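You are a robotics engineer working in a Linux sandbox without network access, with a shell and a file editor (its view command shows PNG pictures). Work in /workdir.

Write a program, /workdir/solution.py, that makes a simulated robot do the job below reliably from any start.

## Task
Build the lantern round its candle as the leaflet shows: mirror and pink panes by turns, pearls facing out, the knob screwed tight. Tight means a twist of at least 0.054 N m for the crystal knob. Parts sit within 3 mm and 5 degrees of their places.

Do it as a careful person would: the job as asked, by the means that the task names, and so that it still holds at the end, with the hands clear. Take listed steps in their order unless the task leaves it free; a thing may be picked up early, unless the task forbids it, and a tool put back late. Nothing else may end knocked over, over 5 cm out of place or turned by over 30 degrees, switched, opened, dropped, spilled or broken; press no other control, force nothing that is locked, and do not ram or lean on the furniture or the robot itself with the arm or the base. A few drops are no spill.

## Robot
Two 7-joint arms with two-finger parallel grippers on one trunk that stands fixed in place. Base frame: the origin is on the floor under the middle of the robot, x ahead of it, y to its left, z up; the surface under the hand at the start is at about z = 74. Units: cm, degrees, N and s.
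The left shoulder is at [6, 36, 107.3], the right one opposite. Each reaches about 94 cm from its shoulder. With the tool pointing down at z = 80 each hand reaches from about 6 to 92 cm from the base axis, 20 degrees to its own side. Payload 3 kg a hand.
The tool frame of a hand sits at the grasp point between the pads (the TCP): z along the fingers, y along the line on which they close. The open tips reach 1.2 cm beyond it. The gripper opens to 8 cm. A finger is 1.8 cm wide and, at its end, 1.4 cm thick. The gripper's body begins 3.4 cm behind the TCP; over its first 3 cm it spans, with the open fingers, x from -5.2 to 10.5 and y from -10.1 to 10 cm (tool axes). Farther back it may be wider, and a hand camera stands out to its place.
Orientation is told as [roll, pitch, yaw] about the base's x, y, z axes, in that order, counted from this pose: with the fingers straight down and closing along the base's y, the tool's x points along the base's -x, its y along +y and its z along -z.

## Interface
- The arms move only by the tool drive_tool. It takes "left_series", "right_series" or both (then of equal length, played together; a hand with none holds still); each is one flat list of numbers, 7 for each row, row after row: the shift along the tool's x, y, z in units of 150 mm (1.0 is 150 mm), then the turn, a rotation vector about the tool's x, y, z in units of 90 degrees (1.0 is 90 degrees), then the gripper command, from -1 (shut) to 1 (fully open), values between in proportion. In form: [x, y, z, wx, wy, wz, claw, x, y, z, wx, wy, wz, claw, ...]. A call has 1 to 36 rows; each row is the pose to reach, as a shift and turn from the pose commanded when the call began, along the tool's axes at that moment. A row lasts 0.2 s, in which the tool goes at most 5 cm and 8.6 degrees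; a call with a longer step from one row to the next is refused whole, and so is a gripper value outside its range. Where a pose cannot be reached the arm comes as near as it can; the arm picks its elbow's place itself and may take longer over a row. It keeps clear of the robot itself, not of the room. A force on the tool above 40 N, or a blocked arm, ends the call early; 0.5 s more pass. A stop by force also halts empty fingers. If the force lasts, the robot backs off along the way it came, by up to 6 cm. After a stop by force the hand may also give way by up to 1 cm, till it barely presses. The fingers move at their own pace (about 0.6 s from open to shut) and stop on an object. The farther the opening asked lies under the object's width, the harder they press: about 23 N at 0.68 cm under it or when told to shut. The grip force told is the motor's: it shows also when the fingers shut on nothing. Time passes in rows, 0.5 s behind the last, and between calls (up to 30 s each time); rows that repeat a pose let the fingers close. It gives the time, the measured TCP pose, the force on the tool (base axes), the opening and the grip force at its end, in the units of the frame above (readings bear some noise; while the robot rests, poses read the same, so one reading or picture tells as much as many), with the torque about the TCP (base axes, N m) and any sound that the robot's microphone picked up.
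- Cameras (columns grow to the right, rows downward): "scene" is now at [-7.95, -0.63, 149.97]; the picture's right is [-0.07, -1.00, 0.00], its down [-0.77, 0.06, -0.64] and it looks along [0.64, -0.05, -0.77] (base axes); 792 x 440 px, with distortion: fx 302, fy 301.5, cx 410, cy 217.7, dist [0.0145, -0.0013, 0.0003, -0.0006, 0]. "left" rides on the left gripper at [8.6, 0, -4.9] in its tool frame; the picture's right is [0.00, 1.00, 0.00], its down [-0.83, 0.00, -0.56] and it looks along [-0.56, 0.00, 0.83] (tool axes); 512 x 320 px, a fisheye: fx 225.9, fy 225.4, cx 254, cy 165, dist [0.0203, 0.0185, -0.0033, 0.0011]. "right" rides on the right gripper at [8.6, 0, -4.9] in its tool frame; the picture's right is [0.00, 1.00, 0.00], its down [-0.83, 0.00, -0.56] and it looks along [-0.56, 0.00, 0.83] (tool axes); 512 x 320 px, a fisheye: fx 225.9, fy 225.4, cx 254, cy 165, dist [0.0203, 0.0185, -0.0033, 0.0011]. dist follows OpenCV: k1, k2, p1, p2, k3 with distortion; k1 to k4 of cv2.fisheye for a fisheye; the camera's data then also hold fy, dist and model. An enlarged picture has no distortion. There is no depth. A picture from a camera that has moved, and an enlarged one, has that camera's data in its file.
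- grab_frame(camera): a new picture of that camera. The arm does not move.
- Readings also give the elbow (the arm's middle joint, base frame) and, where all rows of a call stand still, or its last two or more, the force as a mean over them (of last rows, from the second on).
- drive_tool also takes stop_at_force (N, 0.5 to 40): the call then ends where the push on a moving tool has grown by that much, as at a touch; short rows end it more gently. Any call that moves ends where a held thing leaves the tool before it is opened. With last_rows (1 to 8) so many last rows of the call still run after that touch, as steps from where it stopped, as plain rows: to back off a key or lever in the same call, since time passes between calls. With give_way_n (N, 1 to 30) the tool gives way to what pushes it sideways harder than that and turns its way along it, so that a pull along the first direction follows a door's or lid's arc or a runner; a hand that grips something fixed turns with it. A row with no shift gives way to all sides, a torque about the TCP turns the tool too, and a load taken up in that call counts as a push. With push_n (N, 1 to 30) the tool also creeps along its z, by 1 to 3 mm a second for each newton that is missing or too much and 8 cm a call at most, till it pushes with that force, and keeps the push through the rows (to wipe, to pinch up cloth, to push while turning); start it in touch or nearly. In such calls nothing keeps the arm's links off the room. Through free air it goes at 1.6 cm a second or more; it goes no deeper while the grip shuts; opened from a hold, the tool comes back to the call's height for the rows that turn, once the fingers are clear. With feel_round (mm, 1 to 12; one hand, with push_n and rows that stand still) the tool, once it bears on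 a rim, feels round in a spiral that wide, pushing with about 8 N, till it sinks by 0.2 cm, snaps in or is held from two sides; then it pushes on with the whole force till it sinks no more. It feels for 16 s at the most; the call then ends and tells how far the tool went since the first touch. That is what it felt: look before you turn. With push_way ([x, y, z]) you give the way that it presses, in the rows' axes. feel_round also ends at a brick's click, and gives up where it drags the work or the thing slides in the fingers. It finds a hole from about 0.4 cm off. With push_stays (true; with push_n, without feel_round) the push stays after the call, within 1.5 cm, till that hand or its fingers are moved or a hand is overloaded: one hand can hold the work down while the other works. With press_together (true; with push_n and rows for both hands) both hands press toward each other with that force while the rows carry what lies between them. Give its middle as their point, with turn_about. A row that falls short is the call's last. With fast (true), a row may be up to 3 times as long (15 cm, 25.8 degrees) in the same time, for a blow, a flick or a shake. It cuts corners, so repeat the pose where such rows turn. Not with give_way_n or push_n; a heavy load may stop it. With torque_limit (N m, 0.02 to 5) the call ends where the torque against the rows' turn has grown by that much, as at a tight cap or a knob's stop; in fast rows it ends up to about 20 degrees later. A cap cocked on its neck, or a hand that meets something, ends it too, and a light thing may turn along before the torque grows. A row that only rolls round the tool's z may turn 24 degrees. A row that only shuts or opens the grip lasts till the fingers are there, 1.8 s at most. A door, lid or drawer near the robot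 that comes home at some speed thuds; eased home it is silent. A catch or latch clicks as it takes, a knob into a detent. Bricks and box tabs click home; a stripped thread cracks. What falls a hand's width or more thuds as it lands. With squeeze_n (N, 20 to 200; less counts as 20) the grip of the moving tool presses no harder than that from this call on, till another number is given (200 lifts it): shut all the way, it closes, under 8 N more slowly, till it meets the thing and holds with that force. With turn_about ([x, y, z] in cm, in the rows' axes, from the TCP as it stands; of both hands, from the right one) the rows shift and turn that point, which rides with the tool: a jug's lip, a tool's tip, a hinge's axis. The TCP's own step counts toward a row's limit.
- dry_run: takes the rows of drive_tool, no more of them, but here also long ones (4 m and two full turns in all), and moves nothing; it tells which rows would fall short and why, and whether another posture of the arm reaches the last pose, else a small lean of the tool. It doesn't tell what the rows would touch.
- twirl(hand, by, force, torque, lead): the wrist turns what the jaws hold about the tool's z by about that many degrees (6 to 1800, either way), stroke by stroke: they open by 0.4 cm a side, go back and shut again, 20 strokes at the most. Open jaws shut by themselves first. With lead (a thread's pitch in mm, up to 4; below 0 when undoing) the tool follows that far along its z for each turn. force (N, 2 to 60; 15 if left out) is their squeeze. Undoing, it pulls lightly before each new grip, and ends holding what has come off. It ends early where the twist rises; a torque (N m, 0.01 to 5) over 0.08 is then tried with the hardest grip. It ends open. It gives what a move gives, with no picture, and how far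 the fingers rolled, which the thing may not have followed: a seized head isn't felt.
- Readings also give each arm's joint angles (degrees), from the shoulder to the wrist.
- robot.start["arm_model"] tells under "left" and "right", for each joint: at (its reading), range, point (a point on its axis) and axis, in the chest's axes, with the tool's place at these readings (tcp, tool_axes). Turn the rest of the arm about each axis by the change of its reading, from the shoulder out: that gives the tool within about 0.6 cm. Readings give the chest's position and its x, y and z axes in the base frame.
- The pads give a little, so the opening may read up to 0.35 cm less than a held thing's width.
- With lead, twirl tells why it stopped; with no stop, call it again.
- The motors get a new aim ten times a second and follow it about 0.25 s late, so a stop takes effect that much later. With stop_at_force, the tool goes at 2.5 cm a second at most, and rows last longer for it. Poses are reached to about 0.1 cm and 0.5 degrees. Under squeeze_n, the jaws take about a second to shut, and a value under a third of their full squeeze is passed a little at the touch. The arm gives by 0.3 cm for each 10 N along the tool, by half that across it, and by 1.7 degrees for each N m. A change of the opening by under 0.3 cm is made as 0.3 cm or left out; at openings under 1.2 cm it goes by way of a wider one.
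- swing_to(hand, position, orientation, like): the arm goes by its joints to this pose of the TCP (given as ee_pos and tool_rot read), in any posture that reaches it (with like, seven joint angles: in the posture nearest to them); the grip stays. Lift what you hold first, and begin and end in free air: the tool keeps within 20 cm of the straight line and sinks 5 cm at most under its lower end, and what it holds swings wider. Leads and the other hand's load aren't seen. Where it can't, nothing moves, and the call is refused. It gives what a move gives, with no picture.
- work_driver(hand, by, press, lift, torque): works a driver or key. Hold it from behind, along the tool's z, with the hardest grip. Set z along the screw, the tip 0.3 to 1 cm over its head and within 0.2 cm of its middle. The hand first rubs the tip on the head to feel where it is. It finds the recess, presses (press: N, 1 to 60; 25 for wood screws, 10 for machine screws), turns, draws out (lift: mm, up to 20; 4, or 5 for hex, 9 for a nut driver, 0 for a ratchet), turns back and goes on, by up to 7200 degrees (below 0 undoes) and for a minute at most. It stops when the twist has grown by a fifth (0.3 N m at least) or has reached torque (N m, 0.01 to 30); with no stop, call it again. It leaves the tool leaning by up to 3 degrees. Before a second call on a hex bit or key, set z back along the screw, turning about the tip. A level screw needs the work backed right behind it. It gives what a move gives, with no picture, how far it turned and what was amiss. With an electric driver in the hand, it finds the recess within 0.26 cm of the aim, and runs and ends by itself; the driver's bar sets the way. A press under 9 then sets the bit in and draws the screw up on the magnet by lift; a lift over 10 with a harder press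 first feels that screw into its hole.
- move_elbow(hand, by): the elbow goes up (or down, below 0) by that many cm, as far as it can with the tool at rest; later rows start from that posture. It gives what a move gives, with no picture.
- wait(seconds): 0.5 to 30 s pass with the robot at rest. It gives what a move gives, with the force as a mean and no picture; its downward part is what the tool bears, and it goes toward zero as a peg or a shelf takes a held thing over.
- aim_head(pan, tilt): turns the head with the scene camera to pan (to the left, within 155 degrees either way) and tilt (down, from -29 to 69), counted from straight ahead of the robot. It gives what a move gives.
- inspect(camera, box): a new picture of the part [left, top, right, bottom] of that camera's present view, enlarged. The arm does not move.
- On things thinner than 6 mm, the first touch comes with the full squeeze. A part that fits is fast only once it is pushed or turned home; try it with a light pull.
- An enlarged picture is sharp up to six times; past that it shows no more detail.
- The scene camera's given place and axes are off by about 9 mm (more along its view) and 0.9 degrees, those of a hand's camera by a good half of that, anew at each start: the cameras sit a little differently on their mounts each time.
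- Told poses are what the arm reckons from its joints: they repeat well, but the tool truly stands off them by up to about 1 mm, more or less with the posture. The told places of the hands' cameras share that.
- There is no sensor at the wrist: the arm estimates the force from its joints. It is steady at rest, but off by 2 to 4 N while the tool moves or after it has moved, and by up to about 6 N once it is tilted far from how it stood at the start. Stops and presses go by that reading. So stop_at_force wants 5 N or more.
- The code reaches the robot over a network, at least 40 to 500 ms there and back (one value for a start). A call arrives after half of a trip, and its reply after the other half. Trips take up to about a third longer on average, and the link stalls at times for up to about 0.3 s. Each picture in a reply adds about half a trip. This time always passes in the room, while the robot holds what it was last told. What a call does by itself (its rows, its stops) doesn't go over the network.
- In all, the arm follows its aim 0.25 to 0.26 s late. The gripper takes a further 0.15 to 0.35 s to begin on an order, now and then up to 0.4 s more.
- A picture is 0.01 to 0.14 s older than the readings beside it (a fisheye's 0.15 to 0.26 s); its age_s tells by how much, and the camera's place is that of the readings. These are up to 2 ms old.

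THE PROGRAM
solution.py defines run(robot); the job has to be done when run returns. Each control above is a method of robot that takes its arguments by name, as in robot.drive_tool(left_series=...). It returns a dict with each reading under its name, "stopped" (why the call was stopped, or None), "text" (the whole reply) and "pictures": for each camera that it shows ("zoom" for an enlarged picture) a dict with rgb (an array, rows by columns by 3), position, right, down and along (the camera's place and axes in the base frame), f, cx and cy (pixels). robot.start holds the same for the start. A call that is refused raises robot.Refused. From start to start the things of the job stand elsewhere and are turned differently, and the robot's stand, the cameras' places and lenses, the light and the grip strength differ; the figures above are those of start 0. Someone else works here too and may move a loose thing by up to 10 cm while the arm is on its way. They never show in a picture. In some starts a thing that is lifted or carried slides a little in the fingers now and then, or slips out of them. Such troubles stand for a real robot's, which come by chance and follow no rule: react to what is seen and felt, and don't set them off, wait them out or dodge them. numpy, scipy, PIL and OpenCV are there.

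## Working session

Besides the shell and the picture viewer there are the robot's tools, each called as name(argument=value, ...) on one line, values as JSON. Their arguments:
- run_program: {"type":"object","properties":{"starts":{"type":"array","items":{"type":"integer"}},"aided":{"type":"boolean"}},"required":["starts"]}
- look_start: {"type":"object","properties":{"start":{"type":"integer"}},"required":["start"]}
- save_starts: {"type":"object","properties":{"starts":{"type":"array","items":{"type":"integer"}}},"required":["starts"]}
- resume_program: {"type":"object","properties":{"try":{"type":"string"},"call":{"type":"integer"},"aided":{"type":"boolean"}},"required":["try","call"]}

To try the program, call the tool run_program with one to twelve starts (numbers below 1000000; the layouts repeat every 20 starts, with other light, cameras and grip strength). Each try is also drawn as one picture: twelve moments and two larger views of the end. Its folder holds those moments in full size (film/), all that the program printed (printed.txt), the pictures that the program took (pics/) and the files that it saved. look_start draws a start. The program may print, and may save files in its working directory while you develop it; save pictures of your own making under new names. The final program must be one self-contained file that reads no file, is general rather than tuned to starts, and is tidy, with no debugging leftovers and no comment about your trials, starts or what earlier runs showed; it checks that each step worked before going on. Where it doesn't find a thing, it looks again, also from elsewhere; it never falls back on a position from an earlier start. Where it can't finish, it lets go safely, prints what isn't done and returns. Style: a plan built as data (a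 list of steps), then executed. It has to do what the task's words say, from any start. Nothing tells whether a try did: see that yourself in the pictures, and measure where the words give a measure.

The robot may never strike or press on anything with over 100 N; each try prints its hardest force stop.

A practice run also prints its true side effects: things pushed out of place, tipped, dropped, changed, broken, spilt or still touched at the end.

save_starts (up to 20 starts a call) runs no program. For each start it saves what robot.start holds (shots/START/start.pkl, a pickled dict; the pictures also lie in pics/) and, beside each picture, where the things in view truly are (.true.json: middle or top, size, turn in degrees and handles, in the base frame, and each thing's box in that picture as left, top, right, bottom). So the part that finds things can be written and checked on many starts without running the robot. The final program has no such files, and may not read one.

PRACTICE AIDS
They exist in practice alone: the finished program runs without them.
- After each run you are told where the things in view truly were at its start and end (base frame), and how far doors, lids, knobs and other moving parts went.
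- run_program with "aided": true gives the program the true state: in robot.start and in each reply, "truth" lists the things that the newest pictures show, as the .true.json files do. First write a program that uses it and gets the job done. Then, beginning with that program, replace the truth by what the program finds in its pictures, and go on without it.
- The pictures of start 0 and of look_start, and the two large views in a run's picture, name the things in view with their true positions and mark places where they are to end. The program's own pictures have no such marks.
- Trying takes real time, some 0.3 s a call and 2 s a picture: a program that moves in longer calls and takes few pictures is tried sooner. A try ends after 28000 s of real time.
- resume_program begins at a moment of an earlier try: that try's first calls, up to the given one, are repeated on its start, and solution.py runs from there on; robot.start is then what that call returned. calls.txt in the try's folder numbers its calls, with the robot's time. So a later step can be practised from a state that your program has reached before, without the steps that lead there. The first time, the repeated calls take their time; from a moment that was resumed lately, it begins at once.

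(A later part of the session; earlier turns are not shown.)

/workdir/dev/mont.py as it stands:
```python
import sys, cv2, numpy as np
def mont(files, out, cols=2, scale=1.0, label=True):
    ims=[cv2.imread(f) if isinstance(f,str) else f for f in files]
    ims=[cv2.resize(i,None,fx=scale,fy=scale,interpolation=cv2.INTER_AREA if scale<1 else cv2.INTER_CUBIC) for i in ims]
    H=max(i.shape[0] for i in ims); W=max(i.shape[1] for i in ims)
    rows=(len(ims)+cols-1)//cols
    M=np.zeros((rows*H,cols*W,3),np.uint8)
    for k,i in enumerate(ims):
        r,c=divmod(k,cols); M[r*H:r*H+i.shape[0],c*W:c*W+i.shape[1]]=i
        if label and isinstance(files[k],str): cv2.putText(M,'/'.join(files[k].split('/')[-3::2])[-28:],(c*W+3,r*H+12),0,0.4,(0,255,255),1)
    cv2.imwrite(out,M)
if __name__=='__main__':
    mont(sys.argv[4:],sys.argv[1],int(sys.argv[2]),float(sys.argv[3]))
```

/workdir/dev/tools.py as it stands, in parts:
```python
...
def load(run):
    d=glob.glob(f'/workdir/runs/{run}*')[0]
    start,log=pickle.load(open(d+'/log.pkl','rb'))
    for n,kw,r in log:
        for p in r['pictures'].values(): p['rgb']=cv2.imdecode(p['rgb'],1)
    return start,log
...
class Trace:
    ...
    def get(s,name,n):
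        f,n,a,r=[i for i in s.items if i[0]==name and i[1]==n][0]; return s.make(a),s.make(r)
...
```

run_program(starts=[140,147,160,161,162,163,164,165,166,167,168,169], aided=true)

```text
start 140: the program ran to its end; ended at 960 s after 487 calls; force stops 0; side effects: none; picture: runs/028_start140/film.png
truly, at the start (base frame, cm): lantern frame middle [57.9, -9.0, 79.0], turned -22.0 degrees; pillar candle middle [43.4, -28.9, 79.3], turned -86.0 degrees; mirror pane middle [53.5, 18.3, 79.9], turned -112.0 degrees; pink pane middle [50.5, 10.9, 79.9], turned -112.0 degrees; mirror pane middle [48.0, 20.6, 79.9], turned -112.0 degrees; pink pane middle [44.9, 13.2, 79.9], turned -112.0 degrees; mirror pane middle [42.4, 22.9, 79.9], turned -112.0 degrees; pink pane middle [39.4, 15.5, 79.9], turned -112.0 degrees; lantern roof middle [57.1, -26.7, 78.8], turned -14.0 degrees; crystal knob middle [43.5, -40.8, 76.2], turned 44.0 degrees; roof stand middle [51.2, -32.3, 74.9], turned -86.0 degrees; pane stand middle [46.6, 16.8, 75.3], turned -112.0 degrees; lantern leaflet middle [85.4, 15.9, 87.3], turned -77.0 degrees
truly, at the end (base frame, cm): lantern frame middle [57.9, -9.0, 79.0], turned -23.0 degrees; pillar candle middle [57.9, -9.0, 79.5], turned -49.0 degrees; mirror pane middle [62.8, -8.4, 80.5], turned 97.0 degrees; pink pane middle [60.9, -13.0, 80.5], turned 37.0 degrees; mirror pane middle [55.9, -13.6, 80.5], turned -23.0 degrees; pink pane middle [59.8, -4.5, 80.5], turned 158.0 degrees; mirror pane middle [54.8, -5.0, 80.5], turned -143.0 degrees; pink pane middle [52.9, -9.7, 80.5], turned -82.0 degrees; lantern roof middle [57.9, -9.0, 87.0], turned 36.0 degrees; crystal knob middle [57.9, -9.0, 91.9],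 turned 45.0 degrees; roof stand middle [51.2, -32.3, 74.9], turned -86.0 degrees

start 147: the program ran to its end; ended at 1081 s after 553 calls; force stops 0; side effects: none; picture: runs/028_start147/film.png
truly, at the start (base frame, cm): lantern frame middle [51.3, 1.3, 79.0], turned 117.0 degrees; pillar candle middle [36.5, -18.3, 79.3], turned -89.0 degrees; mirror pane middle [48.5, 28.4, 79.9], turned -109.0 degrees; pink pane middle [45.8, 20.9, 79.9], turned -109.0 degrees; mirror pane middle [42.8, 30.4, 79.9], turned -109.0 degrees; pink pane middle [40.2, 22.9, 79.9], turned -109.0 degrees; mirror pane middle [37.1, 32.4, 79.9], turned -109.0 degrees; pink pane middle [34.5, 24.8, 79.9], turned -109.0 degrees; lantern roof middle [53.1, -17.0, 78.7], turned -15.0 degrees; crystal knob middle [40.9, -24.0, 76.2], turned 173.0 degrees; pane stand middle [41.7, 26.6, 75.3], turned -109.0 degrees; lantern leaflet middle [78.7, 20.9, 87.3], turned -88.0 degrees; roof stand middle [44.0, -22.1, 74.9], turned -89.0 degrees
truly, at the end (base frame, cm): lantern frame middle [51.3, 1.4, 79.0], turned 115.0 degrees; mirror pane middle [55.8, 3.5, 80.5], turned 115.0 degrees; pink pane middle [55.4, -1.5, 80.5], turned 55.0 degrees; mirror pane middle [50.9, -3.6, 80.5], turned -5.0 degrees; pink pane middle [51.7, 6.3, 80.5], turned 176.0 degrees; mirror pane middle [47.2, 4.2, 80.5], turned -125.0 degrees; pink pane middle [46.8, -0.8, 80.5], turned -65.0 degrees; lantern roof middle [51.3, 1.4, 87.0], turned -66.0 degrees; crystal knob middle [51.3, 1.4, 91.9], turned 78.0 degrees; pane stand middle [41.7, 26.6, 75.3], turned -109.0 degrees; roof stand middle [44.1, -22.1, 74.9], turned -89.0 degrees

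start 160: the program ran to its end; ended at 971 s after 534 calls; force stops 0; side effects: none; picture: runs/028_start160/film.png
truly, at the start (base frame, cm): lantern frame middle [57.9, -9.0, 79.0], turned -22.0 degrees; pillar candle middle [43.4, -28.9, 79.3], turned -86.0 degrees; mirror pane middle [53.5, 18.3, 79.9], turned -112.0 degrees; pink pane middle [50.5, 10.9, 79.9], turned -112.0 degrees; mirror pane middle [48.0, 20.6, 79.9], turned -112.0 degrees; pink pane middle [44.9, 13.2, 79.9], turned -112.0 degrees; mirror pane middle [42.4, 22.9, 79.9], turned -112.0 degrees; pink pane middle [39.4, 15.5, 79.9], turned -112.0 degrees; lantern roof middle [57.1, -26.7, 78.8], turned -14.0 degrees; crystal knob middle [43.5, -40.8, 76.2], turned 44.0 degrees; roof stand middle [51.2, -32.3, 74.9], turned -86.0 degrees; pane stand middle [46.6, 16.8, 75.3], turned -112.0 degrees; lantern leaflet middle [85.4, 15.9, 87.3], turned -77.0 degrees
truly, at the end (base frame, cm): lantern frame middle [58.0, -9.3, 79.0], turned -25.0 degrees; pillar candle middle [58.0, -9.2, 79.5], turned -51.0 degrees; mirror pane middle [62.9, -8.9, 80.5], turned 95.0 degrees; pink pane middle [60.8, -13.4, 80.5], turned 35.0 degrees; mirror pane middle [55.8, -13.8, 80.5], turned -25.0 degrees; pink pane middle [60.2, -4.8, 80.5], turned 155.0 degrees; mirror pane middle [55.2, -5.1, 80.5], turned -145.0 degrees; pink pane middle [53.0, -9.6, 80.5], turned -85.0 degrees; lantern roof middle [58.0, -9.3, 87.0], turned 34.0 degrees; crystal knob middle [58.0, -9.3, 91.9], turned 71.0 degrees; roof stand middle [51.2, -32.3, 74.9], turned -86.0 degrees

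start 161: the program ran to its end; ended at 936 s after 510 calls; force stops 0; side effects: none; picture: runs/028_start161/film.png
truly, at the start (base frame, cm): lantern frame middle [61.2, -2.4, 79.0], turned 3.0 degrees; pillar candle middle [50.3, -23.0, 79.3], turned -91.0 degrees; mirror pane middle [60.1, 21.5, 79.9], turned -95.0 degrees; pink pane middle [59.4, 13.5, 79.9], turned -95.0 degrees; mirror pane middle [54.1, 22.0, 79.9], turned -95.0 degrees; pink pane middle [53.4, 14.0, 79.9], turned -95.0 degrees; mirror pane middle [48.1, 22.5, 79.9], turned -95.0 degrees; pink pane middle [47.4, 14.5, 79.9], turned -95.0 degrees; lantern roof middle [61.2, -20.5, 78.8], turned -96.0 degrees; crystal knob middle [48.8, -32.4, 76.2], turned -64.0 degrees; roof stand middle [57.8, -27.1, 74.9], turned -91.0 degrees; pane stand middle [53.9, 18.0, 75.3], turned -95.0 degrees
truly, at the end (base frame, cm): lantern frame middle [61.2, -2.5, 79.0], turned 3.0 degrees; pillar candle middle [61.3, -2.5, 79.5], turned -87.0 degrees; mirror pane middle [65.4, 0.2, 80.5], turned 123.0 degrees; pink pane middle [65.7, -4.7, 80.5], turned 63.0 degrees; mirror pane middle [61.4, -7.5, 80.5], turned 3.0 degrees; pink pane middle [61.0, 2.5, 80.5], turned -177.0 degrees; mirror pane middle [56.8, -0.2, 80.5], turned -117.0 degrees; pink pane middle [57.0, -5.2, 80.5], turned -57.0 degrees; lantern roof middle [61.2, -2.5, 87.0], turned -119.0 degrees; crystal knob middle [61.2, -2.5, 91.9], turned 64.0 degrees; roof stand middle [57.8, -27.1, 74.9], turned -91.0 degrees

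start 162: the program ran to its end; ended at 981 s after 532 calls; force stops 0; side effects: none; picture: runs/028_start162/film.png
truly, at the start (base frame, cm): lantern frame middle [48.9, -9.6, 79.0], turned 160.0 degrees; pillar candle middle [43.1, -39.5, 79.3], turned -74.0 degrees; mirror pane middle [51.8, 15.6, 79.9], turned -92.0 degrees; pink pane middle [51.5, 7.6, 79.9], turned -92.0 degrees; mirror pane middle [45.8, 15.9, 79.9], turned -92.0 degrees; pink pane middle [45.5, 7.9, 79.9], turned -92.0 degrees; mirror pane middle [39.8, 16.1, 79.9], turned -92.0 degrees; pink pane middle [39.6, 8.1, 79.9], turned -92.0 degrees; lantern roof middle [56.9, -35.9, 78.8], turned 2.0 degrees; crystal knob middle [46.8, -44.5, 76.2], turned -163.0 degrees; lantern leaflet middle [84.7, 12.5, 87.3], turned -100.0 degrees; roof stand middle [51.4, -41.3, 74.9], turned -74.0 degrees; pane stand middle [45.9, 11.9, 75.3], turned -92.0 degrees
truly, at the end (base frame, cm): lantern frame middle [48.8, -9.6, 79.0], turned 157.0 degrees; mirror pane middle [53.7, -9.0, 80.5], turned 97.0 degrees; pink pane middle [51.8, -13.6, 80.5], turned 37.0 degrees; mirror pane middle [46.8, -14.2, 80.5], turned -23.0 degrees; pink pane middle [50.8, -5.0, 80.5], turned 157.0 degrees; mirror pane middle [45.8, -5.6, 80.5], turned -143.0 degrees; pink pane middle [43.8, -10.2, 80.5], turned -83.0 degrees; lantern roof middle [48.7, -9.6, 87.0], turned 36.0 degrees; crystal knob middle [48.7, -9.6, 91.9], turned 84.0 degrees; roof stand middle [51.4, -41.3, 74.9], turned -74.0 degrees

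start 163: the program ran to its end; ended at 935 s after 527 calls; force stops 0; side effects: none; picture: runs/028_start163/film.png
truly, at the start (base frame, cm): lantern frame middle [59.0, 2.7, 79.0], turned -115.0 degrees; pillar candle middle [52.8, -19.4, 79.3], turned -7.0 degrees; mirror pane middle [62.9, 32.6, 79.9], turned -78.0 degrees; pink pane middle [64.5, 24.7, 79.9], turned -78.0 degrees; mirror pane middle [57.0, 31.3, 79.9], turned -78.0 degrees; pink pane middle [58.7, 23.5, 79.9], turned -78.0 degrees; mirror pane middle [51.1, 30.1, 79.9], turned -78.0 degrees; pink pane middle [52.8, 22.2, 79.9], turned -78.0 degrees; lantern roof middle [65.3, -18.7, 78.8], turned -29.0 degrees; crystal knob middle [48.7, -28.1, 76.2], turned -45.0 degrees; pane stand middle [58.0, 27.4, 75.3], turned -78.0 degrees; roof stand middle [57.8, -22.6, 74.9], turned -92.0 degrees
truly, at the end (base frame, cm): lantern frame middle [59.0, 2.7, 79.0], turned -115.0 degrees; pillar candle middle [59.0, 2.7, 79.5], turned -4.0 degrees; mirror pane middle [63.1, 5.7, 80.5], turned 125.0 degrees; pink pane middle [63.6, 0.7, 80.5], turned 65.0 degrees; mirror pane middle [59.4, -2.2, 80.5], turned 6.0 degrees; pink pane middle [58.6, 7.7, 80.5], turned -175.0 degrees; mirror pane middle [54.5, 4.9, 80.5], turned -115.0 degrees; pink pane middle [55.0, -0.2, 80.5], turned -55.0 degrees; lantern roof middle [59.0, 2.7, 87.0], turned -54.0 degrees; crystal knob middle [59.0, 2.7, 91.9], turned 103.0 degrees; pane stand middle [58.0, 27.4, 75.3], turned -78.0 degrees

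start 164: the program ran to its end; ended at 1013 s after 517 calls; force stops 0; side effects: none; picture: runs/028_start164/film.png
truly, at the start (base frame, cm): lantern frame middle [48.7, 1.0, 79.0], turned 96.0 degrees; pillar candle middle [44.3, -23.8, 79.3], turned 17.0 degrees; mirror pane middle [52.9, 26.8, 79.9], turned -72.0 degrees; pink pane middle [55.3, 19.2, 79.9], turned -72.0 degrees; mirror pane middle [47.2, 25.0, 79.9], turned -72.0 degrees; pink pane middle [49.6, 17.4, 79.9], turned -72.0 degrees; mirror pane middle [41.5, 23.2, 79.9], turned -72.0 degrees; pink pane middle [43.9, 15.6, 79.9], turned -72.0 degrees; lantern roof middle [58.3, -17.5, 78.5], turned 35.0 degrees; crystal knob middle [41.6, -33.7, 76.2], turned -33.0 degrees; pane stand middle [48.6, 21.3, 75.3], turned -72.0 degrees; lantern leaflet middle [78.6, 30.7, 87.3], turned -88.0 degrees; roof stand middle [49.5, -27.0, 74.9], turned -90.0 degrees
truly, at the end (base frame, cm): lantern frame middle [48.7, 1.0, 79.0], turned 96.0 degrees; pillar candle middle [48.7, 1.0, 79.5], turned 53.0 degrees; mirror pane middle [53.7, 1.6, 80.5], turned 96.0 degrees; pink pane middle [51.6, -3.0, 80.5], turned 36.0 degrees; mirror pane middle [46.6, -3.5, 80.5], turned -24.0 degrees; pink pane middle [50.7, 5.6, 80.5], turned 156.0 degrees; mirror pane middle [45.8, 5.1, 80.5], turned -144.0 degrees; pink pane middle [43.7, 0.6, 80.5], turned -85.0 degrees; lantern roof middle [48.7, 1.0, 87.0], turned 35.0 degrees; crystal knob middle [48.7, 1.0, 91.9], turned 114.0 degrees; roof stand middle [49.5, -27.0, 74.9], turned -90.0 degrees; pane stand middle [48.6, 21.3, 75.3], turned -73.0 degrees

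start 165: the program ran to its end; ended at 847 s after 432 calls; force stops 0; side effects: none; picture: runs/028_start165/film.png
truly, at the start (base frame, cm): lantern frame middle [58.9, -2.7, 79.0], turned 177.0 degrees; pillar candle middle [52.6, -21.2, 79.3], turned -117.0 degrees; mirror pane middle [60.3, 28.4, 79.9], turned -63.0 degrees; pink pane middle [63.9, 21.3, 79.9], turned -63.0 degrees; mirror pane middle [54.9, 25.7, 79.9], turned -63.0 degrees; pink pane middle [58.6, 18.6, 79.9], turned -63.0 degrees; mirror pane middle [49.6, 23.0, 79.9], turned -63.0 degrees; pink pane middle [53.2, 15.8, 79.9], turned -63.0 degrees; lantern roof middle [68.0, -23.9, 78.7], turned 3.0 degrees; crystal knob middle [50.6, -31.9, 76.8], turned -98.0 degrees; pane stand middle [56.9, 22.2, 75.3], turned -63.0 degrees; roof stand middle [58.7, -28.0, 74.9], turned -98.0 degrees; lantern leaflet middle [94.0, 25.6, 87.3], turned -94.0 degrees
truly, at the end (base frame, cm): lantern frame middle [58.8, -2.7, 79.0], turned 177.0 degrees; pillar candle middle [58.8, -2.8, 79.5], turned -120.0 degrees; mirror pane middle [63.3, -0.5, 80.5], turned 117.0 degrees; pink pane middle [63.0, -5.5, 80.5], turned 57.0 degrees; mirror pane middle [58.6, -7.7, 80.5], turned -3.0 degrees; pink pane middle [59.2, 2.3, 80.5], turned 177.0 degrees; mirror pane middle [54.6, 0.0, 80.5], turned -123.0 degrees; pink pane middle [54.4, -4.9, 80.5], turned -63.0 degrees; lantern roof middle [58.8, -2.7, 87.0], turned -65.0 degrees; crystal knob middle [58.8, -2.7, 91.9], turned -74.0 degrees; roof stand middle [58.7, -28.0, 74.9], turned -98.0 degrees

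start 166: the program ran to its end; ended at 1013 s after 514 calls; force stops 0; side effects: none; picture: runs/028_start166/film.png
truly, at the start (base frame, cm): lantern frame middle [67.7, 7.7, 79.0], turned -136.0 degrees; pillar candle middle [52.7, -12.1, 79.3], turned -92.0 degrees; mirror pane middle [63.2, 38.3, 79.9], turned -91.0 degrees; pink pane middle [63.0, 30.3, 79.9], turned -91.0 degrees; mirror pane middle [57.2, 38.4, 79.9], turned -91.0 degrees; pink pane middle [57.0, 30.4, 79.9], turned -91.0 degrees; mirror pane middle [51.2, 38.5, 79.9], turned -91.0 degrees; pink pane middle [51.0, 30.5, 79.9], turned -91.0 degrees; lantern roof middle [67.1, -13.3, 78.8], turned 141.0 degrees; crystal knob middle [52.3, -18.5, 76.2], turned -19.0 degrees; pane stand middle [57.3, 34.4, 75.3], turned -91.0 degrees; roof stand middle [60.1, -16.4, 74.9], turned -92.0 degrees
truly, at the end (base frame, cm): lantern frame middle [67.7, 7.7, 79.0], turned -136.0 degrees; pillar candle middle [67.8, 7.7, 79.5], turned -64.0 degrees; mirror pane middle [72.6, 9.0, 80.5], turned 104.0 degrees; pink pane middle [71.2, 4.1, 80.5], turned 44.0 degrees; mirror pane middle [66.4, 3.0, 80.5], turned -16.0 degrees; pink pane middle [69.2, 12.6, 80.5], turned 164.0 degrees; mirror pane middle [64.3, 11.4, 80.5], turned -136.0 degrees; pink pane middle [62.9, 6.5, 80.5], turned -76.0 degrees; lantern roof middle [67.7, 7.7, 87.0], turned 162.0 degrees; crystal knob middle [67.7, 7.7, 91.9], turned 79.0 degrees; pane stand middle [57.3, 34.4, 75.3], turned -91.0 degrees

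start 167: the program ran to its end; ended at 1145 s after 525 calls; force stops 0; side effects: none; picture: runs/028_start167/film.png
truly, at the start (base frame, cm): lantern frame middle [51.3, 1.3, 79.0], turned 117.0 degrees; pillar candle middle [36.5, -18.3, 79.3], turned -89.0 degrees; mirror pane middle [48.5, 28.4, 79.9], turned -109.0 degrees; pink pane middle [45.8, 20.9, 79.9], turned -109.0 degrees; mirror pane middle [42.8, 30.4, 79.9], turned -109.0 degrees; pink pane middle [40.2, 22.9, 79.9], turned -109.0 degrees; mirror pane middle [37.1, 32.4, 79.9], turned -109.0 degrees; pink pane middle [34.5, 24.8, 79.9], turned -109.0 degrees; lantern roof middle [53.1, -17.0, 78.7], turned -15.0 degrees; crystal knob middle [40.9, -24.0, 76.2], turned 173.0 degrees; pane stand middle [41.7, 26.6, 75.3], turned -109.0 degrees; roof stand middle [44.0, -22.1, 74.9], turned -89.0 degrees; lantern leaflet middle [78.7, 20.9, 87.3], turned -88.0 degrees
truly, at the end (base frame, cm): lantern frame middle [51.3, 1.3, 79.0], turned 117.0 degrees; pillar candle middle [51.3, 1.3, 79.5], turned -108.0 degrees; mirror pane middle [55.8, 3.6, 80.5], turned 117.0 degrees; pink pane middle [55.6, -1.4, 80.5], turned 57.0 degrees; mirror pane middle [51.1, -3.7, 80.5], turned -3.0 degrees; pink pane middle [51.6, 6.3, 80.5], turned 177.0 degrees; mirror pane middle [47.2, 4.1, 80.5], turned -123.0 degrees; pink pane middle [46.9, -0.9, 80.5], turned -63.0 degrees; lantern roof middle [51.3, 1.3, 87.0], turned -65.0 degrees; crystal knob middle [51.3, 1.3, 91.9], turned 85.0 degrees; pane stand middle [41.7, 26.6, 75.3], turned -109.0 degrees; roof stand middle [44.0, -22.1, 74.9], turned -89.0 degrees

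start 168: the program ran to its end; ended at 1051 s after 524 calls; force stops 0; side effects: none; picture: runs/028_start168/film.png
truly, at the start (base frame, cm): lantern frame middle [58.3, -8.0, 79.0], turned 108.0 degrees; pillar candle middle [50.8, -28.7, 79.3], turned -86.0 degrees; mirror pane middle [63.4, 15.4, 79.9], turned -98.0 degrees; pink pane middle [62.3, 7.5, 79.9], turned -98.0 degrees; mirror pane middle [57.5, 16.2, 79.9], turned -98.0 degrees; pink pane middle [56.4, 8.3, 79.9], turned -98.0 degrees; mirror pane middle [51.6, 17.1, 79.9], turned -98.0 degrees; pink pane middle [50.5, 9.1, 79.9], turned -98.0 degrees; lantern roof middle [65.1, -38.3, 78.8], turned -37.0 degrees; crystal knob middle [52.3, -39.8, 76.2], turned 170.0 degrees; pane stand middle [57.1, 12.2, 75.3], turned -98.0 degrees; roof stand middle [58.6, -32.2, 74.9], turned -86.0 degrees; lantern leaflet middle [89.8, 12.5, 87.3], turned -78.0 degrees
truly, at the end (base frame, cm): lantern frame middle [58.3, -8.1, 79.0], turned 107.0 degrees; pillar candle middle [58.2, -8.1, 79.5], turned -99.0 degrees; mirror pane middle [63.0, -6.6, 80.5], turned 107.0 degrees; pink pane middle [61.9, -11.5, 80.5], turned 47.0 degrees; mirror pane middle [57.2, -13.0, 80.5], turned -13.0 degrees; pink pane middle [59.4, -3.2, 80.5], turned 167.0 degrees; mirror pane middle [54.6, -4.7, 80.5], turned -133.0 degrees; pink pane middle [53.5, -9.5, 80.5], turned -73.0 degrees; lantern roof middle [58.3, -8.1, 87.0], turned -14.0 degrees; crystal knob middle [58.3, -8.1, 91.9], turned 83.0 degrees; roof stand middle [58.6, -32.2, 74.9], turned -86.0 degrees

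start 169: the program ran to its end; ended at 849 s after 470 calls; force stops 0; side effects: none; picture: runs/028_start169/film.png
truly, at the start (base frame, cm): lantern frame middle [58.0, 1.8, 79.0], turned -33.0 degrees; pillar candle middle [51.4, -26.8, 79.3], turned 152.0 degrees; mirror pane middle [62.9, 28.8, 79.9], turned -83.0 degrees; pink pane middle [63.8, 20.8, 79.9], turned -83.0 degrees; mirror pane middle [56.9, 28.1, 79.9], turned -83.0 degrees; pink pane middle [57.9, 20.1, 79.9], turned -83.0 degrees; mirror pane middle [51.0, 27.4, 79.9], turned -83.0 degrees; pink pane middle [51.9, 19.4, 79.9], turned -83.0 degrees; lantern roof middle [65.8, -27.4, 78.8], turned -27.0 degrees; crystal knob middle [52.9, -33.4, 76.8], turned -81.0 degrees; pane stand middle [57.6, 24.1, 75.3], turned -83.0 degrees; roof stand middle [59.5, -27.3, 74.9], turned -81.0 degrees
truly, at the end (base frame, cm): lantern frame middle [58.1, 1.8, 79.0], turned -33.0 degrees; pillar candle middle [58.1, 1.8, 79.5], turned 179.0 degrees; mirror pane middle [63.0, 1.5, 80.5], turned 87.0 degrees; pink pane middle [60.3, -2.7, 80.5], turned 27.0 degrees; mirror pane middle [55.3, -2.4, 80.5], turned -33.0 degrees; pink pane middle [60.8, 6.0, 80.5], turned 147.0 degrees; mirror pane middle [55.8, 6.3, 80.5], turned -153.0 degrees; pink pane middle [53.1, 2.1, 80.5], turned -93.0 degrees; lantern roof middle [58.1, 1.8, 87.0], turned 25.0 degrees; crystal knob middle [58.1, 1.8, 91.9], turned -48.0 degrees; roof stand middle [59.5, -27.3, 74.9], turned -81.0 degrees; pane stand middle [57.5, 24.1, 75.3], turned -83.0 degrees
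```

```bash
cd /workdir; ls runs/028_start140; for d in runs/028_*; do echo "$d: $(grep -c '^Done' $d/out.txt)"; grep -v '^   \[' $d/out.txt | grep -v '^Done'; done; cat dev/summary.py | head -60
```

```text
calls.txt
film
film.png
log.pkl
out.txt
pics
printed.txt
solution.py
trace.pkl
runs/028_start140: 14
runs/028_start147: 14
  stand the candle in the ring: the candle is no longer where it was
runs/028_start160: 14
  slide a mirror pane into side 5: the mirror pane stuck 8.8 cm over its place
  slide a mirror pane into side 5: the mirror pane stuck 8.4 cm over its place
runs/028_start161: 14
runs/028_start162: 14
runs/028_start163: 14
  stand the candle in the ring: the candle is no longer where it was
runs/028_start164: 14
runs/028_start165: 14
runs/028_start166: 14
  slide a pink pane into side 2: the pink pane stuck 4.3 cm over its place
runs/028_start167: 14
runs/028_start168: 14
runs/028_start169: 14
  slide a mirror pane into side 5: the mirror pane slid in the fingers and is back in its slot
"""Margins over a set of runs: python3 dev/summary.py 014"""
import sys,re,glob,collections,numpy as np
np.set_printoptions(precision=2,suppress=True,linewidth=170)
S=collections.defaultdict(list)
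pat=re.compile(r'([a-z ]+?) (\d\.\d\d)/(\d+) err (\S+) (\S+) (\S+) yaw (\S+) tilt (\S+)/(\S+)')
for pre in sys.argv[1:]:
  for f in sorted(glob.glob(f'/workdir/runs/{pre}*/out.txt')):
    run=f.split('/')[-2].replace('_start','/'); stage='hover'
    for l in open(f):
        if l.startswith('Done'): stage='hover'; fitted=False
        elif not l.startswith('   ['): print(run,l.strip()[:150]); stage='hover'
        m=re.match(r'   \[(\d+)\] (\w+) ',l)
        if not m: continue
        n,fn=m.groups(); P=[(p[0].strip(),*map(float,p[1:])) for p in pat.findall(l.split(': ',1)[-1])]
        if fn=='fit_pair' and len(P)==2:
            a,p=P
            if p[0]=='frame': a,p=p,a
            rel=np.subtract(p[3:6],a[3:6]); S[('pair',p[0],stage)].append((p[1],a[1],np.hypot(*rel[:2]),abs(rel[2]),abs(p[7]-p[8]),f'{run}:{n}'))
        elif fn=='feel' and 'enough 0.30' not in l and 'enough 0.50' not in l: stage='seat'
        elif fn in('identify','home_in') and P:
            p=P[0]; S[(fn,p[0],'')].append((p[1],p[1],np.hypot(*p[3:5]),abs(p[5]),abs(p[7]-p[8]),f'{run}:{n}'))
for k,v in sorted(S.items()):
    A=np.array([r[:5] for r in v]); w=lambda i,s:v[int(np.argmax(s*A[:,i]))][5]
    print(f'{" ".join(k):26s} n{len(v):3d} share {A[:,0].min():.2f} ({w(0,-1)}) base {A[:,1].min():.2f} xy {np.median(A[:,2]):.2f}/{A[:,2].max():.2f} ({w(2,1)}) z {np.median(A[:,3]):.2f}/{A[:,3].max():.2f} ({w(3,1)}) tilt {np.median(A[:,4]):.1f}/{A[:,4].max():.1f}')
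```

```bash
cd /workdir; python3 dev/summary.py 028 2>&1 | tail -50; cat dev/odd.py
```

```text
028/147 stand the candle in the ring: the candle is no longer where it was
028/160 slide a mirror pane into side 5: the mirror pane stuck 8.8 cm over its place
028/160 slide a mirror pane into side 5: the mirror pane stuck 8.4 cm over its place
028/163 stand the candle in the ring: the candle is no longer where it was
028/166 slide a pink pane into side 2: the pink pane stuck 4.3 cm over its place
028/169 slide a mirror pane into side 5: the mirror pane slid in the fingers and is back in its slot
home_in candle             n 14 share 0.19 (028/147:73) base 0.19 xy 0.16/5.03 (028/147:73) z 0.16/0.28 (028/160:71) tilt 0.0/0.0
home_in frame              n120 share 0.82 (028/140:50) base 0.82 xy 0.49/1.13 (028/166:17) z 0.32/1.74 (028/166:30) tilt 0.3/1.2
home_in knob               n 36 share 0.74 (028/166:443) base 0.74 xy 0.15/0.36 (028/164:418) z 0.18/0.37 (028/140:426) tilt 0.0/0.0
home_in roof               n 24 share 0.78 (028/160:373) base 0.78 xy 0.13/0.21 (028/167:341) z 0.13/0.31 (028/160:349) tilt 0.1/0.5
home_in stand              n 86 share 0.80 (028/162:118) base 0.80 xy 0.09/0.18 (028/165:276) z 0.04/0.19 (028/160:120) tilt 0.0/0.0
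identify candle            n 14 share 0.99 (028/160:67) base 0.99 xy 0.13/0.18 (028/168:71) z 0.16/0.28 (028/160:67) tilt 0.0/0.0
identify frame             n 24 share 0.81 (028/147:14) base 0.81 xy 0.43/0.96 (028/161:14) z 0.33/1.64 (028/166:14) tilt 0.3/1.1
identify knob              n 36 share 0.86 (028/165:357) base 0.86 xy 0.12/0.21 (028/167:393) z 0.18/0.37 (028/140:422) tilt 0.0/0.0
identify mat               n 10 share 0.83 (028/162:368) base 0.83 xy 0.12/0.15 (028/147:391) z 0.05/0.12 (028/160:399) tilt 0.0/0.0
identify roof              n 12 share 0.82 (028/140:314) base 0.82 xy 0.10/0.18 (028/168:319) z 0.13/0.31 (028/160:345) tilt 0.1/0.4
identify stand             n 13 share 0.79 (028/165:112) base 0.79 xy 0.09/0.17 (028/169:181) z 0.04/0.21 (028/160:110) tilt 0.0/0.0
pair candle hover          n 12 share 0.91 (028/162:84) base 0.72 xy 0.06/0.09 (028/147:106) z 0.07/0.14 (028/163:105) tilt 0.4/1.2
pair candle seat           n 12 share 0.87 (028/165:97) base 0.77 xy 0.04/0.09 (028/165:97) z 0.06/0.09 (028/162:95) tilt 0.3/1.2
pair knob hover            n 58 share 0.80 (028/160:491) base 0.79 xy 0.01/0.09 (028/160:473) z 0.09/0.11 (028/160:503) tilt 0.0/3.4
pair knob seat             n 12 share 0.88 (028/163:477) base 0.80 xy 0.01/0.02 (028/168:487) z 0.10/0.11 (028/140:450) tilt 0.0/0.0
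pair mirror pane seat      n 36 share 0.55 (028/160:206) base 0.83 xy 0.05/0.12 (028/165:212) z 0.01/0.10 (028/160:206) tilt 0.0/0.0
pair pink pane seat        n 36 share 0.60 (028/166:316) base 0.82 xy 0.06/0.15 (028/163:261) z 0.01/0.15 (028/163:261) tilt 0.0/0.0
pair roof hover            n 12 share 0.79 (028/160:362) base 0.62 xy 0.04/0.10 (028/165:333) z 0.02/0.06 (028/161:337) tilt 0.2/0.4
import sys; sys.path.insert(0,'/workdir/dev')
from ik import *
import os
for d in sorted(x for p in sys.argv[1].split(',') for x in glob.glob(f'/workdir/runs/{p}*')):
    st,log=pickle.load(open(d+'/log.pkl','rb'))
    for s in ('left','right'):
        was=False; prev=None
        for i,(n,kw,q) in enumerate(log):
            if s+'_series' not in kw: continue
            j=q[s+'_joint angles']; odd=abs(j[2])>60 or abs(j[4])>60
            f=lambda q:' '.join(f'{v:.0f}' for v in q[s+'_ee_pos'])+' | '+' '.join(f'{v:.0f}' for v in q[s+'_tool_rot'])+' | '+' '.join(f'{v:.0f}' for v in q[s+'_joint angles'])
            if odd and not was: print(os.path.basename(d).replace('_start','/'),s[0],i+1,f(prev),' -> ',f(q))
            was=odd; prev=q
```

```bash
cd /workdir; awk '/Done: slide a mirror pane into side 1/,/Done: slide a mirror pane into side 5/' runs/028_start160/out.txt | cut -c1-260; echo; awk '/Done: slide a pink pane into side 0/,/Done: slide a pink pane into side 2/' runs/028_start166/out.txt | cut -c1-260
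```

```text
Done: slide a mirror pane into side 1
   [154] home_in 0.3s: stand 0.99/155 err 0.09 0.01 0.19 yaw -0.7 tilt 0.0/0
   [156] feel left x1 short 0.07 (enough 0.30) at [48.23 20.54 83.69] t 246.7
   [167] fit_either_face 1.8s: frame 0.89/1030 err 0.07 -0.02 0.26 yaw -0.4 tilt 0.0/0 | mirror pane 0.96/490 err 0.17 0.09 0.20 yaw 2.3 tilt 0.2/0
   [170] feel left x2 short 9.16 (enough 0.60) at [ 55.92 -13.6   93.09] t 266.5
  slide a mirror pane into side 5: the mirror pane stuck 8.8 cm over its place
   [180] fit_either_face 2.3s: frame 0.88/1000 err 0.09 -0.02 0.30 yaw -0.5 tilt 0.0/0 | mirror pane 0.83/493 err 0.08 0.19 0.24 yaw 3.1 tilt 0.3/0
   [183] feel left x2 short 8.80 (enough 0.60) at [ 56.03 -13.56  92.75] t 282.7
  slide a mirror pane into side 5: the mirror pane stuck 8.4 cm over its place
   [193] fit_either_face 2.3s: frame 0.85/1052 err 0.08 -0.01 0.29 yaw -0.5 tilt 0.0/0 | mirror pane 0.96/485 err 0.12 0.17 0.17 yaw 2.2 tilt 0.6/1
   [196] feel left x2 short 0.30 (enough 0.60) at [ 55.88 -13.62  84.26] t 302.8
   [206] fit_pair 1.1s: frame 0.88/1081 err 0.13 0.04 0.27 yaw -0.4 tilt 0.0/0 | mirror pane 0.55/344 err 0.19 0.10 0.17 yaw 3.5 tilt 0.0/0
Done: slide a mirror pane into side 5

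Done: slide a pink pane into side 0
   [247] home_in 0.3s: stand 0.99/217 err 0.04 -0.04 0.04 yaw 0.2 tilt 0.0/0
   [249] feel left x1 short 0.07 (enough 0.30) at [57.31 30.38 83.53] t 421.8
   [261] fit_either_face 2.8s: frame 0.86/929 err 0.09 -0.03 0.10 yaw 0.4 tilt 0.0/0 | pink pane 0.78/453 err -0.01 0.05 0.10 yaw -0.1 tilt 2.2/0
   [266] feel left x4 short 4.71 (enough 0.60) at [69.18 12.27 88.48] t 450.6
  slide a pink pane into side 2: the pink pane stuck 4.3 cm over its place
   [276] fit_either_face 2.9s: frame 0.85/900 err 0.11 0.04 0.09 yaw -0.0 tilt 0.0/0 | pink pane 0.96/465 err 0.11 0.02 0.11 yaw 0.5 tilt 0.4/0
   [278] feel left x1 short 0.35 (enough 0.61) at [69.03 12.38 84.15] t 471.9
   [287] fit_pair 1.6s: frame 0.88/865 err 0.12 0.05 0.10 yaw -0.1 tilt 0.0/0 | pink pane 0.73/279 err 0.05 -0.07 0.08 yaw -0.0 tilt 0.0/0
Done: slide a pink pane into side 2
```

```bash
cd /workdir; cat dev/tools.py; cat dev/calls.py; python3 - <<'E'
import pickle,numpy as np
np.set_printoptions(precision=2,suppress=True,linewidth=170)
st,log=pickle.load(open('runs/028_start160/log.pkl','rb'))
for i in range(152,200):
    n,kw,q=log[i]
    if 'left_ee_pos' not in q: continue
    t=q.get('truth') or []
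    ps=[o for o in t if o['name']=='mirror pane']
    s=''
    if ps:
        o=min(ps,key=lambda o:np.linalg.norm(np.array(o['centre'])-q['left_ee_pos'])); s=f"{np.array(o['centre'])} {o['yaw']} {o['tilt']}"
    fr=[o for o in t if o['name']=='lantern frame']
    if fr: s+=f" F {np.array(fr[0]['centre'])} {fr[0]['yaw']}"
    print(i+1,n,np.array(q['left_ee_pos']),np.array(q['left_tool_rot']),q['left_opening'],np.array(q['left_contact_force']),s)
E
```

```text
import sys,pickle,glob,time; sys.path.insert(0,'/workdir/dev')
import numpy as np, cv2
from lantern import *
from mont import mont
np.set_printoptions(precision=2,suppress=True,linewidth=170)
def load(run):
    d=glob.glob(f'/workdir/runs/{run}*')[0]
    start,log=pickle.load(open(d+'/log.pkl','rb'))
    for n,kw,r in log:
        for p in r['pictures'].values(): p['rgb']=cv2.imdecode(p['rgb'],1)
    return start,log
def overlay(view,items,s=1.0,text=''):
    im=cv2.resize(view.rgb[...,::-1],None,fx=s,fy=s,interpolation=cv2.INTER_CUBIC if s>=1 else cv2.INTER_AREA)
    for k,(shape,pose) in enumerate(items):
        for a in view.pixels(view.outline(shape,pose)[1]):
            if np.abs(a).max()<5000: cv2.circle(im,(int(((a[0]+.5)*s-.5)*16),int(((a[1]+.5)*s-.5)*16)),13,[(0,0,255),(0,255,0),(255,0,0),(255,0,255)][k%4],-1,cv2.LINE_AA,4)
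    cv2.putText(im,text,(3,13),0,.45,(0,255,255),1)
    return im
def tpose(truth,name):
    o=[o for o in truth if name in o['name']][0]; return o

class Trace:
    def __init__(s,run):
        s.dir=glob.glob(f'/workdir/runs/{run}*')[0]
        s.start,s.log=pickle.load(open(s.dir+'/log.pkl','rb')); s.items=pickle.load(open(s.dir+'/trace.pkl','rb'))
    def pic(s,n):
        p=dict(s.log[n-1][2]['pictures']['zoom']); p['rgb']=cv2.imdecode(p['rgb'],1); return p
    def make(s,o,cams=None):
        cams={} if cams is None else cams
        if isinstance(o,dict) and o.get('t')=='View':
            if o['name'] not in cams:
                c=cams[o['name']]=Camera(o['name'],s.start['pictures'][o['name']]); c.error=o['error'].copy(); c.doubt=o['doubt']
            v=View(s.pic(o['n']),cams[o['name']],o['screens']); v.n=o['n']; return v
        if isinstance(o,dict) and o.get('t')=='Camera':
            c=cams[o['name']]=Camera(o['name'],s.start['pictures'][o['name']]); c.error=o['error'].copy(); return c
        if isinstance(o,dict) and o.get('t')=='Part': return Part(o['kind'],o['pose'].copy(),o['doubt'],s.make(o['riders']),o['share'],o['count'])
        if isinstance(o,(list,tuple)): return type(o)(s.make(x,cams) for x in o)
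        return o
    def calls(s,name): return [n for f,n,a,r in s.items if f==name]
    def get(s,name,n):
        f,n,a,r=[i for i in s.items if i[0]==name and i[1]==n][0]; return s.make(a),s.make(r)
    def truth(s,n):
        for k in range(n,0,-1):
            if s.log[k-1][2].get('truth'): return s.log[k-1][2]['truth']
_src=open('/workdir/dev/trace.py').read(); exec(_src[_src.index('_NAMES ='):_src.index('def _say')])
def say(p,truth):
    e=_err(p,truth); return f'{p.kind} {p.share:.2f}/{p.count}'+(f' err {e[0][0]:.2f} {e[0][1]:.2f} {e[0][2]:.2f} yaw {e[1]:.1f} tilt {e[2]:.1f}/{e[3]}' if e else '')
err=_err
import pickle,sys,glob
st,log=pickle.load(open(glob.glob('/workdir/runs/'+sys.argv[1]+'*')[0]+'/log.pkl','rb'))
name=sys.argv[2]
for r in sys.argv[3:]:
  a,b=map(int,r.split('-'))
  for i in range(a,b+1):
    n,kw,q=log[i-1]
    s=[k for k in kw if 'series' in k]
    if s:
        s=s[0].split('_')[0]; P=q[s+'_ee_pos']; o=sorted([o for o in q.get('truth',[]) if name in o['name']],key=lambda o:sum((a-b)**2 for a,b in zip(o['centre'],P)))[:1]
        print(i,s[0],len(kw[s+'_series'])//7,q['time_s'],P,q[s+'_tool_rot'],'o',q[s+'_opening'],'f',q[s+'_finger_force'],q[s+'_contact_force'],[(x['centre'],x['tilt']) for x in o],(q['stopped'] or '')[:40])
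153 wait [48.18 20.46 88.14] [   0.    -0.1 -112.6] 2.47 [-2.   1.  -1.3] [48.  20.6 79.9] -112.0 0 F [57.9 -9.  79. ] -22.0
155 drive_tool [48.2  20.49 87.24] [   0.    -0.1 -112.5] 2.47 [-0.4  0.8 -0.6] [48.  20.6 79.9] -112.0 0 F [57.9 -9.  79. ] -22.0
156 drive_tool [48.23 20.54 83.69] [   0.    -0.1 -112.6] 2.47 [-0.9  0.4 -0.2] [48.  20.6 79.9] -112.0 0 F [57.9 -9.  79. ] -22.0
157 drive_tool [48.24 20.55 83.68] [   0.    -0.1 -112.6] 0.27 [-0.8  0.6  0.2] [48.  20.6 79.9] -112.0 0 F [57.9 -9.  79. ] -22.0
158 drive_tool [48.22 20.57 86.66] [   0.    -0.1 -112.5] 0.27 [-0.3  1.4 -2.1] [48.  20.6 82.9] -112.0 0 F [57.9 -9.  79. ] -22.0
159 drive_tool [48.27 20.49 98.32] [   0.    -0.1 -112.5] 0.27 [-1.2  1.7  0.2] [48.  20.5 94.5] -112.0 0 F [57.9 -9.  79. ] -22.0
160 drive_tool [ 56.01 -13.43  97.77] [ -0.1   0.  -22.5] 0.27 [-0.3  0.5 -0.2] [ 56.  -13.6  94. ] -22.0 0 F [57.9 -9.  79. ] -22.0
161 drive_tool [ 56.01 -13.41  97.76] [ -0.1   0.  -22.5] 0.27 [-1.   0.6 -0.5] [ 55.9 -13.6  94. ] -22.0 0 F [57.9 -9.  79. ] -22.0
162 wait [ 56.   -13.43  97.77] [ -0.1   0.  -22.5] 0.27 [-0.8  0.5 -0.7] [ 55.9 -13.6  94. ] -22.0 0 F [57.9 -9.  79. ] -22.0
164 wait [ 56.   -13.43  97.76] [ -0.1   0.  -22.5] 0.27 [-0.8  0.5 -0.6] [ 55.9 -13.6  94. ] -22.0 0 F [57.9 -9.  79. ] -22.0
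166 wait [ 56.   -13.43  97.76] [ -0.1   0.  -22.5] 0.27 [-0.9  0.6 -0.8] [ 55.9 -13.6  94. ] -22.0 0 F [57.9 -9.  79. ] -22.0
168 drive_tool [ 55.96 -13.55  97.75] [ -0.1   0.  -25. ] 0.27 [-1.3  0.2 -0.1] [ 55.9 -13.8  94. ] -25.0 0 F [57.9 -9.  79. ] -22.0
169 drive_tool [ 55.88 -13.57  93.09] [ -0.1   0.  -25. ] 0.27 [-0.4  0.   0.3] [ 55.8 -13.8  89.3] -25.0 0 F [57.9 -9.  79. ] -22.0
170 drive_tool [ 55.92 -13.6   93.09] [ -0.1   0.  -25. ] 0.27 [1.  0.8 0.2] [ 55.9 -13.8  89.3] -25.0 0 F [57.9 -9.  79. ] -22.0
171 drive_tool [ 55.93 -13.56  98.3 ] [  0.3   0.  -25.5] 0.27 [-1.9  0.1 -1. ] [ 55.9 -13.7  94.5] -25.0 0 F [57.9 -9.  79. ] -22.0
172 drive_tool [ 56.14 -13.45  97.84] [  0.3   0.  -22.6] 0.27 [0.2 0.5 0.5] [ 56.1 -13.6  94. ] -23.0 0 F [57.9 -9.  79. ] -22.0
173 drive_tool [ 56.18 -13.43  97.78] [  0.3   0.  -22.6] 0.27 [-0.2  1.4 -0.1] [ 56.1 -13.6  94. ] -23.0 0 F [57.9 -9.  79. ] -22.0
174 wait [ 56.11 -13.47  97.79] [  0.3   0.  -22.6] 0.27 [-0.3  1.3 -0.3] [ 56.1 -13.7  94. ] -23.0 0 F [57.9 -9.  79. ] -22.0
175 wait [ 56.11 -13.48  97.79] [  0.3   0.  -22.6] 0.27 [-0.5  1.3 -0.4] [ 56.1 -13.7  94. ] -23.0 0 F [57.9 -9.  79. ] -22.0
177 wait [ 56.1  -13.48  97.79] [  0.3   0.  -22.6] 0.27 [-0.3  1.2 -0.3] [ 56.1 -13.7  94. ] -23.0 0 F [57.9 -9.  79. ] -22.0
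179 wait [ 56.1  -13.48  97.79] [  0.3   0.  -22.6] 0.27 [-0.4  1.4 -0.4] [ 56.1 -13.7  94. ] -23.0 0 F [57.9 -9.  79. ] -22.0
181 drive_tool [ 55.98 -13.6   97.75] [  0.   -0.1 -24.9] 0.27 [-0.2  0.  -0.8] [ 55.9 -13.8  94. ] -25.0 0 F [57.9 -9.  79. ] -22.0
182 drive_tool [ 56.01 -13.51  92.77] [  0.2  -0.2 -25.1] 0.27 [-0.3  1.3  1. ] [ 56.  -13.7  89. ] -25.0 0 F [57.9 -9.  79. ] -22.0
183 drive_tool [ 56.03 -13.56  92.75] [  0.3  -0.2 -25.1] 0.27 [0.  0.7 1. ] [ 56.  -13.7  89. ] -25.0 1 F [57.9 -9.  79. ] -22.0
184 drive_tool [ 56.01 -13.53  98.23] [  0.1  -0.1 -25.2] 0.27 [ 0.3  0.4 -1.5] [ 56.  -13.7  94.4] -25.0 0 F [57.9 -9.  79. ] -22.0
185 drive_tool [ 56.11 -13.48  97.84] [ -0.5   0.2 -22.5] 0.27 [-1.1 -0.5  0.4] [ 56.  -13.7  94. ] -22.0 1 F [57.9 -9.  79. ] -22.0
186 drive_tool [ 56.1  -13.5   97.86] [ -0.5   0.1 -22.6] 0.27 [-1.4  1.2 -0.9] [ 56.  -13.7  94.1] -23.0 1 F [57.9 -9.  79. ] -22.0
187 wait [ 56.12 -13.47  97.85] [ -0.5   0.1 -22.5] 0.27 [-1.5  1.3 -0.9] [ 56.1 -13.7  94.1] -22.0 1 F [57.9 -9.  79. ] -22.0
188 wait [ 56.12 -13.47  97.85] [ -0.5   0.1 -22.5] 0.27 [-1.4  1.3 -0.9] [ 56.1 -13.7  94.1] -22.0 1 F [57.9 -9.  79. ] -22.0
190 wait [ 56.12 -13.47  97.85] [ -0.5   0.1 -22.5] 0.27 [-1.4  1.4 -0.9] [ 56.1 -13.7  94.1] -22.0 1 F [57.9 -9.  79. ] -22.0
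192 wait [ 56.12 -13.47  97.85] [ -0.5   0.1 -22.5] 0.27 [-1.4  1.4 -0.9] [ 56.1 -13.7  94.1] -22.0 1 F [57.9 -9.  79. ] -22.0
194 drive_tool [ 55.98 -13.58  97.82] [  0.2  -0.2 -25. ] 0.27 [0.2 1.5 1.2] [ 55.9 -13.8  94. ] -25.0 0 F [57.9 -9.  79. ] -22.0
195 drive_tool [ 56.   -13.52  92.63] [  0.3  -0.3 -24.7] 0.27 [-0.5  3.1 -3.1] [ 56.  -13.7  88.9] -24.0 0 F [57.9 -9.  79. ] -23.0
196 drive_tool [ 55.88 -13.62  84.26] [ -0.2  -0.2 -25.9] 0.27 [0.5 2.7 0.2] [ 55.8 -13.8  80.5] -26.0 0 F [58.  -9.3 79. ] -25.0
197 drive_tool [ 55.81 -13.66  84.3 ] [ -0.2  -0.2 -25.9] 1.56 [-1.4  1.2 -0.1] [ 55.8 -13.8  80.5] -26.0 0 F [58.  -9.3 79. ] -25.0
198 drive_tool [ 55.83 -13.62  87.76] [ -0.2  -0.2 -25.9] 1.56 [-0.1  0.7  0.5] [ 55.8 -13.8  80.5] -26.0 0 F [58.  -9.3 79. ] -25.0
199 drive_tool [ 55.82 -13.61  96.32] [ -0.2  -0.3 -25.9] 1.56 [-1.5 -0.1 -1.7] [ 55.8 -13.8  80.5] -26.0 0 F [58.  -9.3 79. ] -25.0
200 wait [ 55.82 -13.61  96.29] [ -0.2  -0.2 -25.9] 1.56 [-1.4 -0.1 -1.5] [ 55.8 -13.8  80.5] -26.0 0 F [58.  -9.3 79. ] -25.0
```

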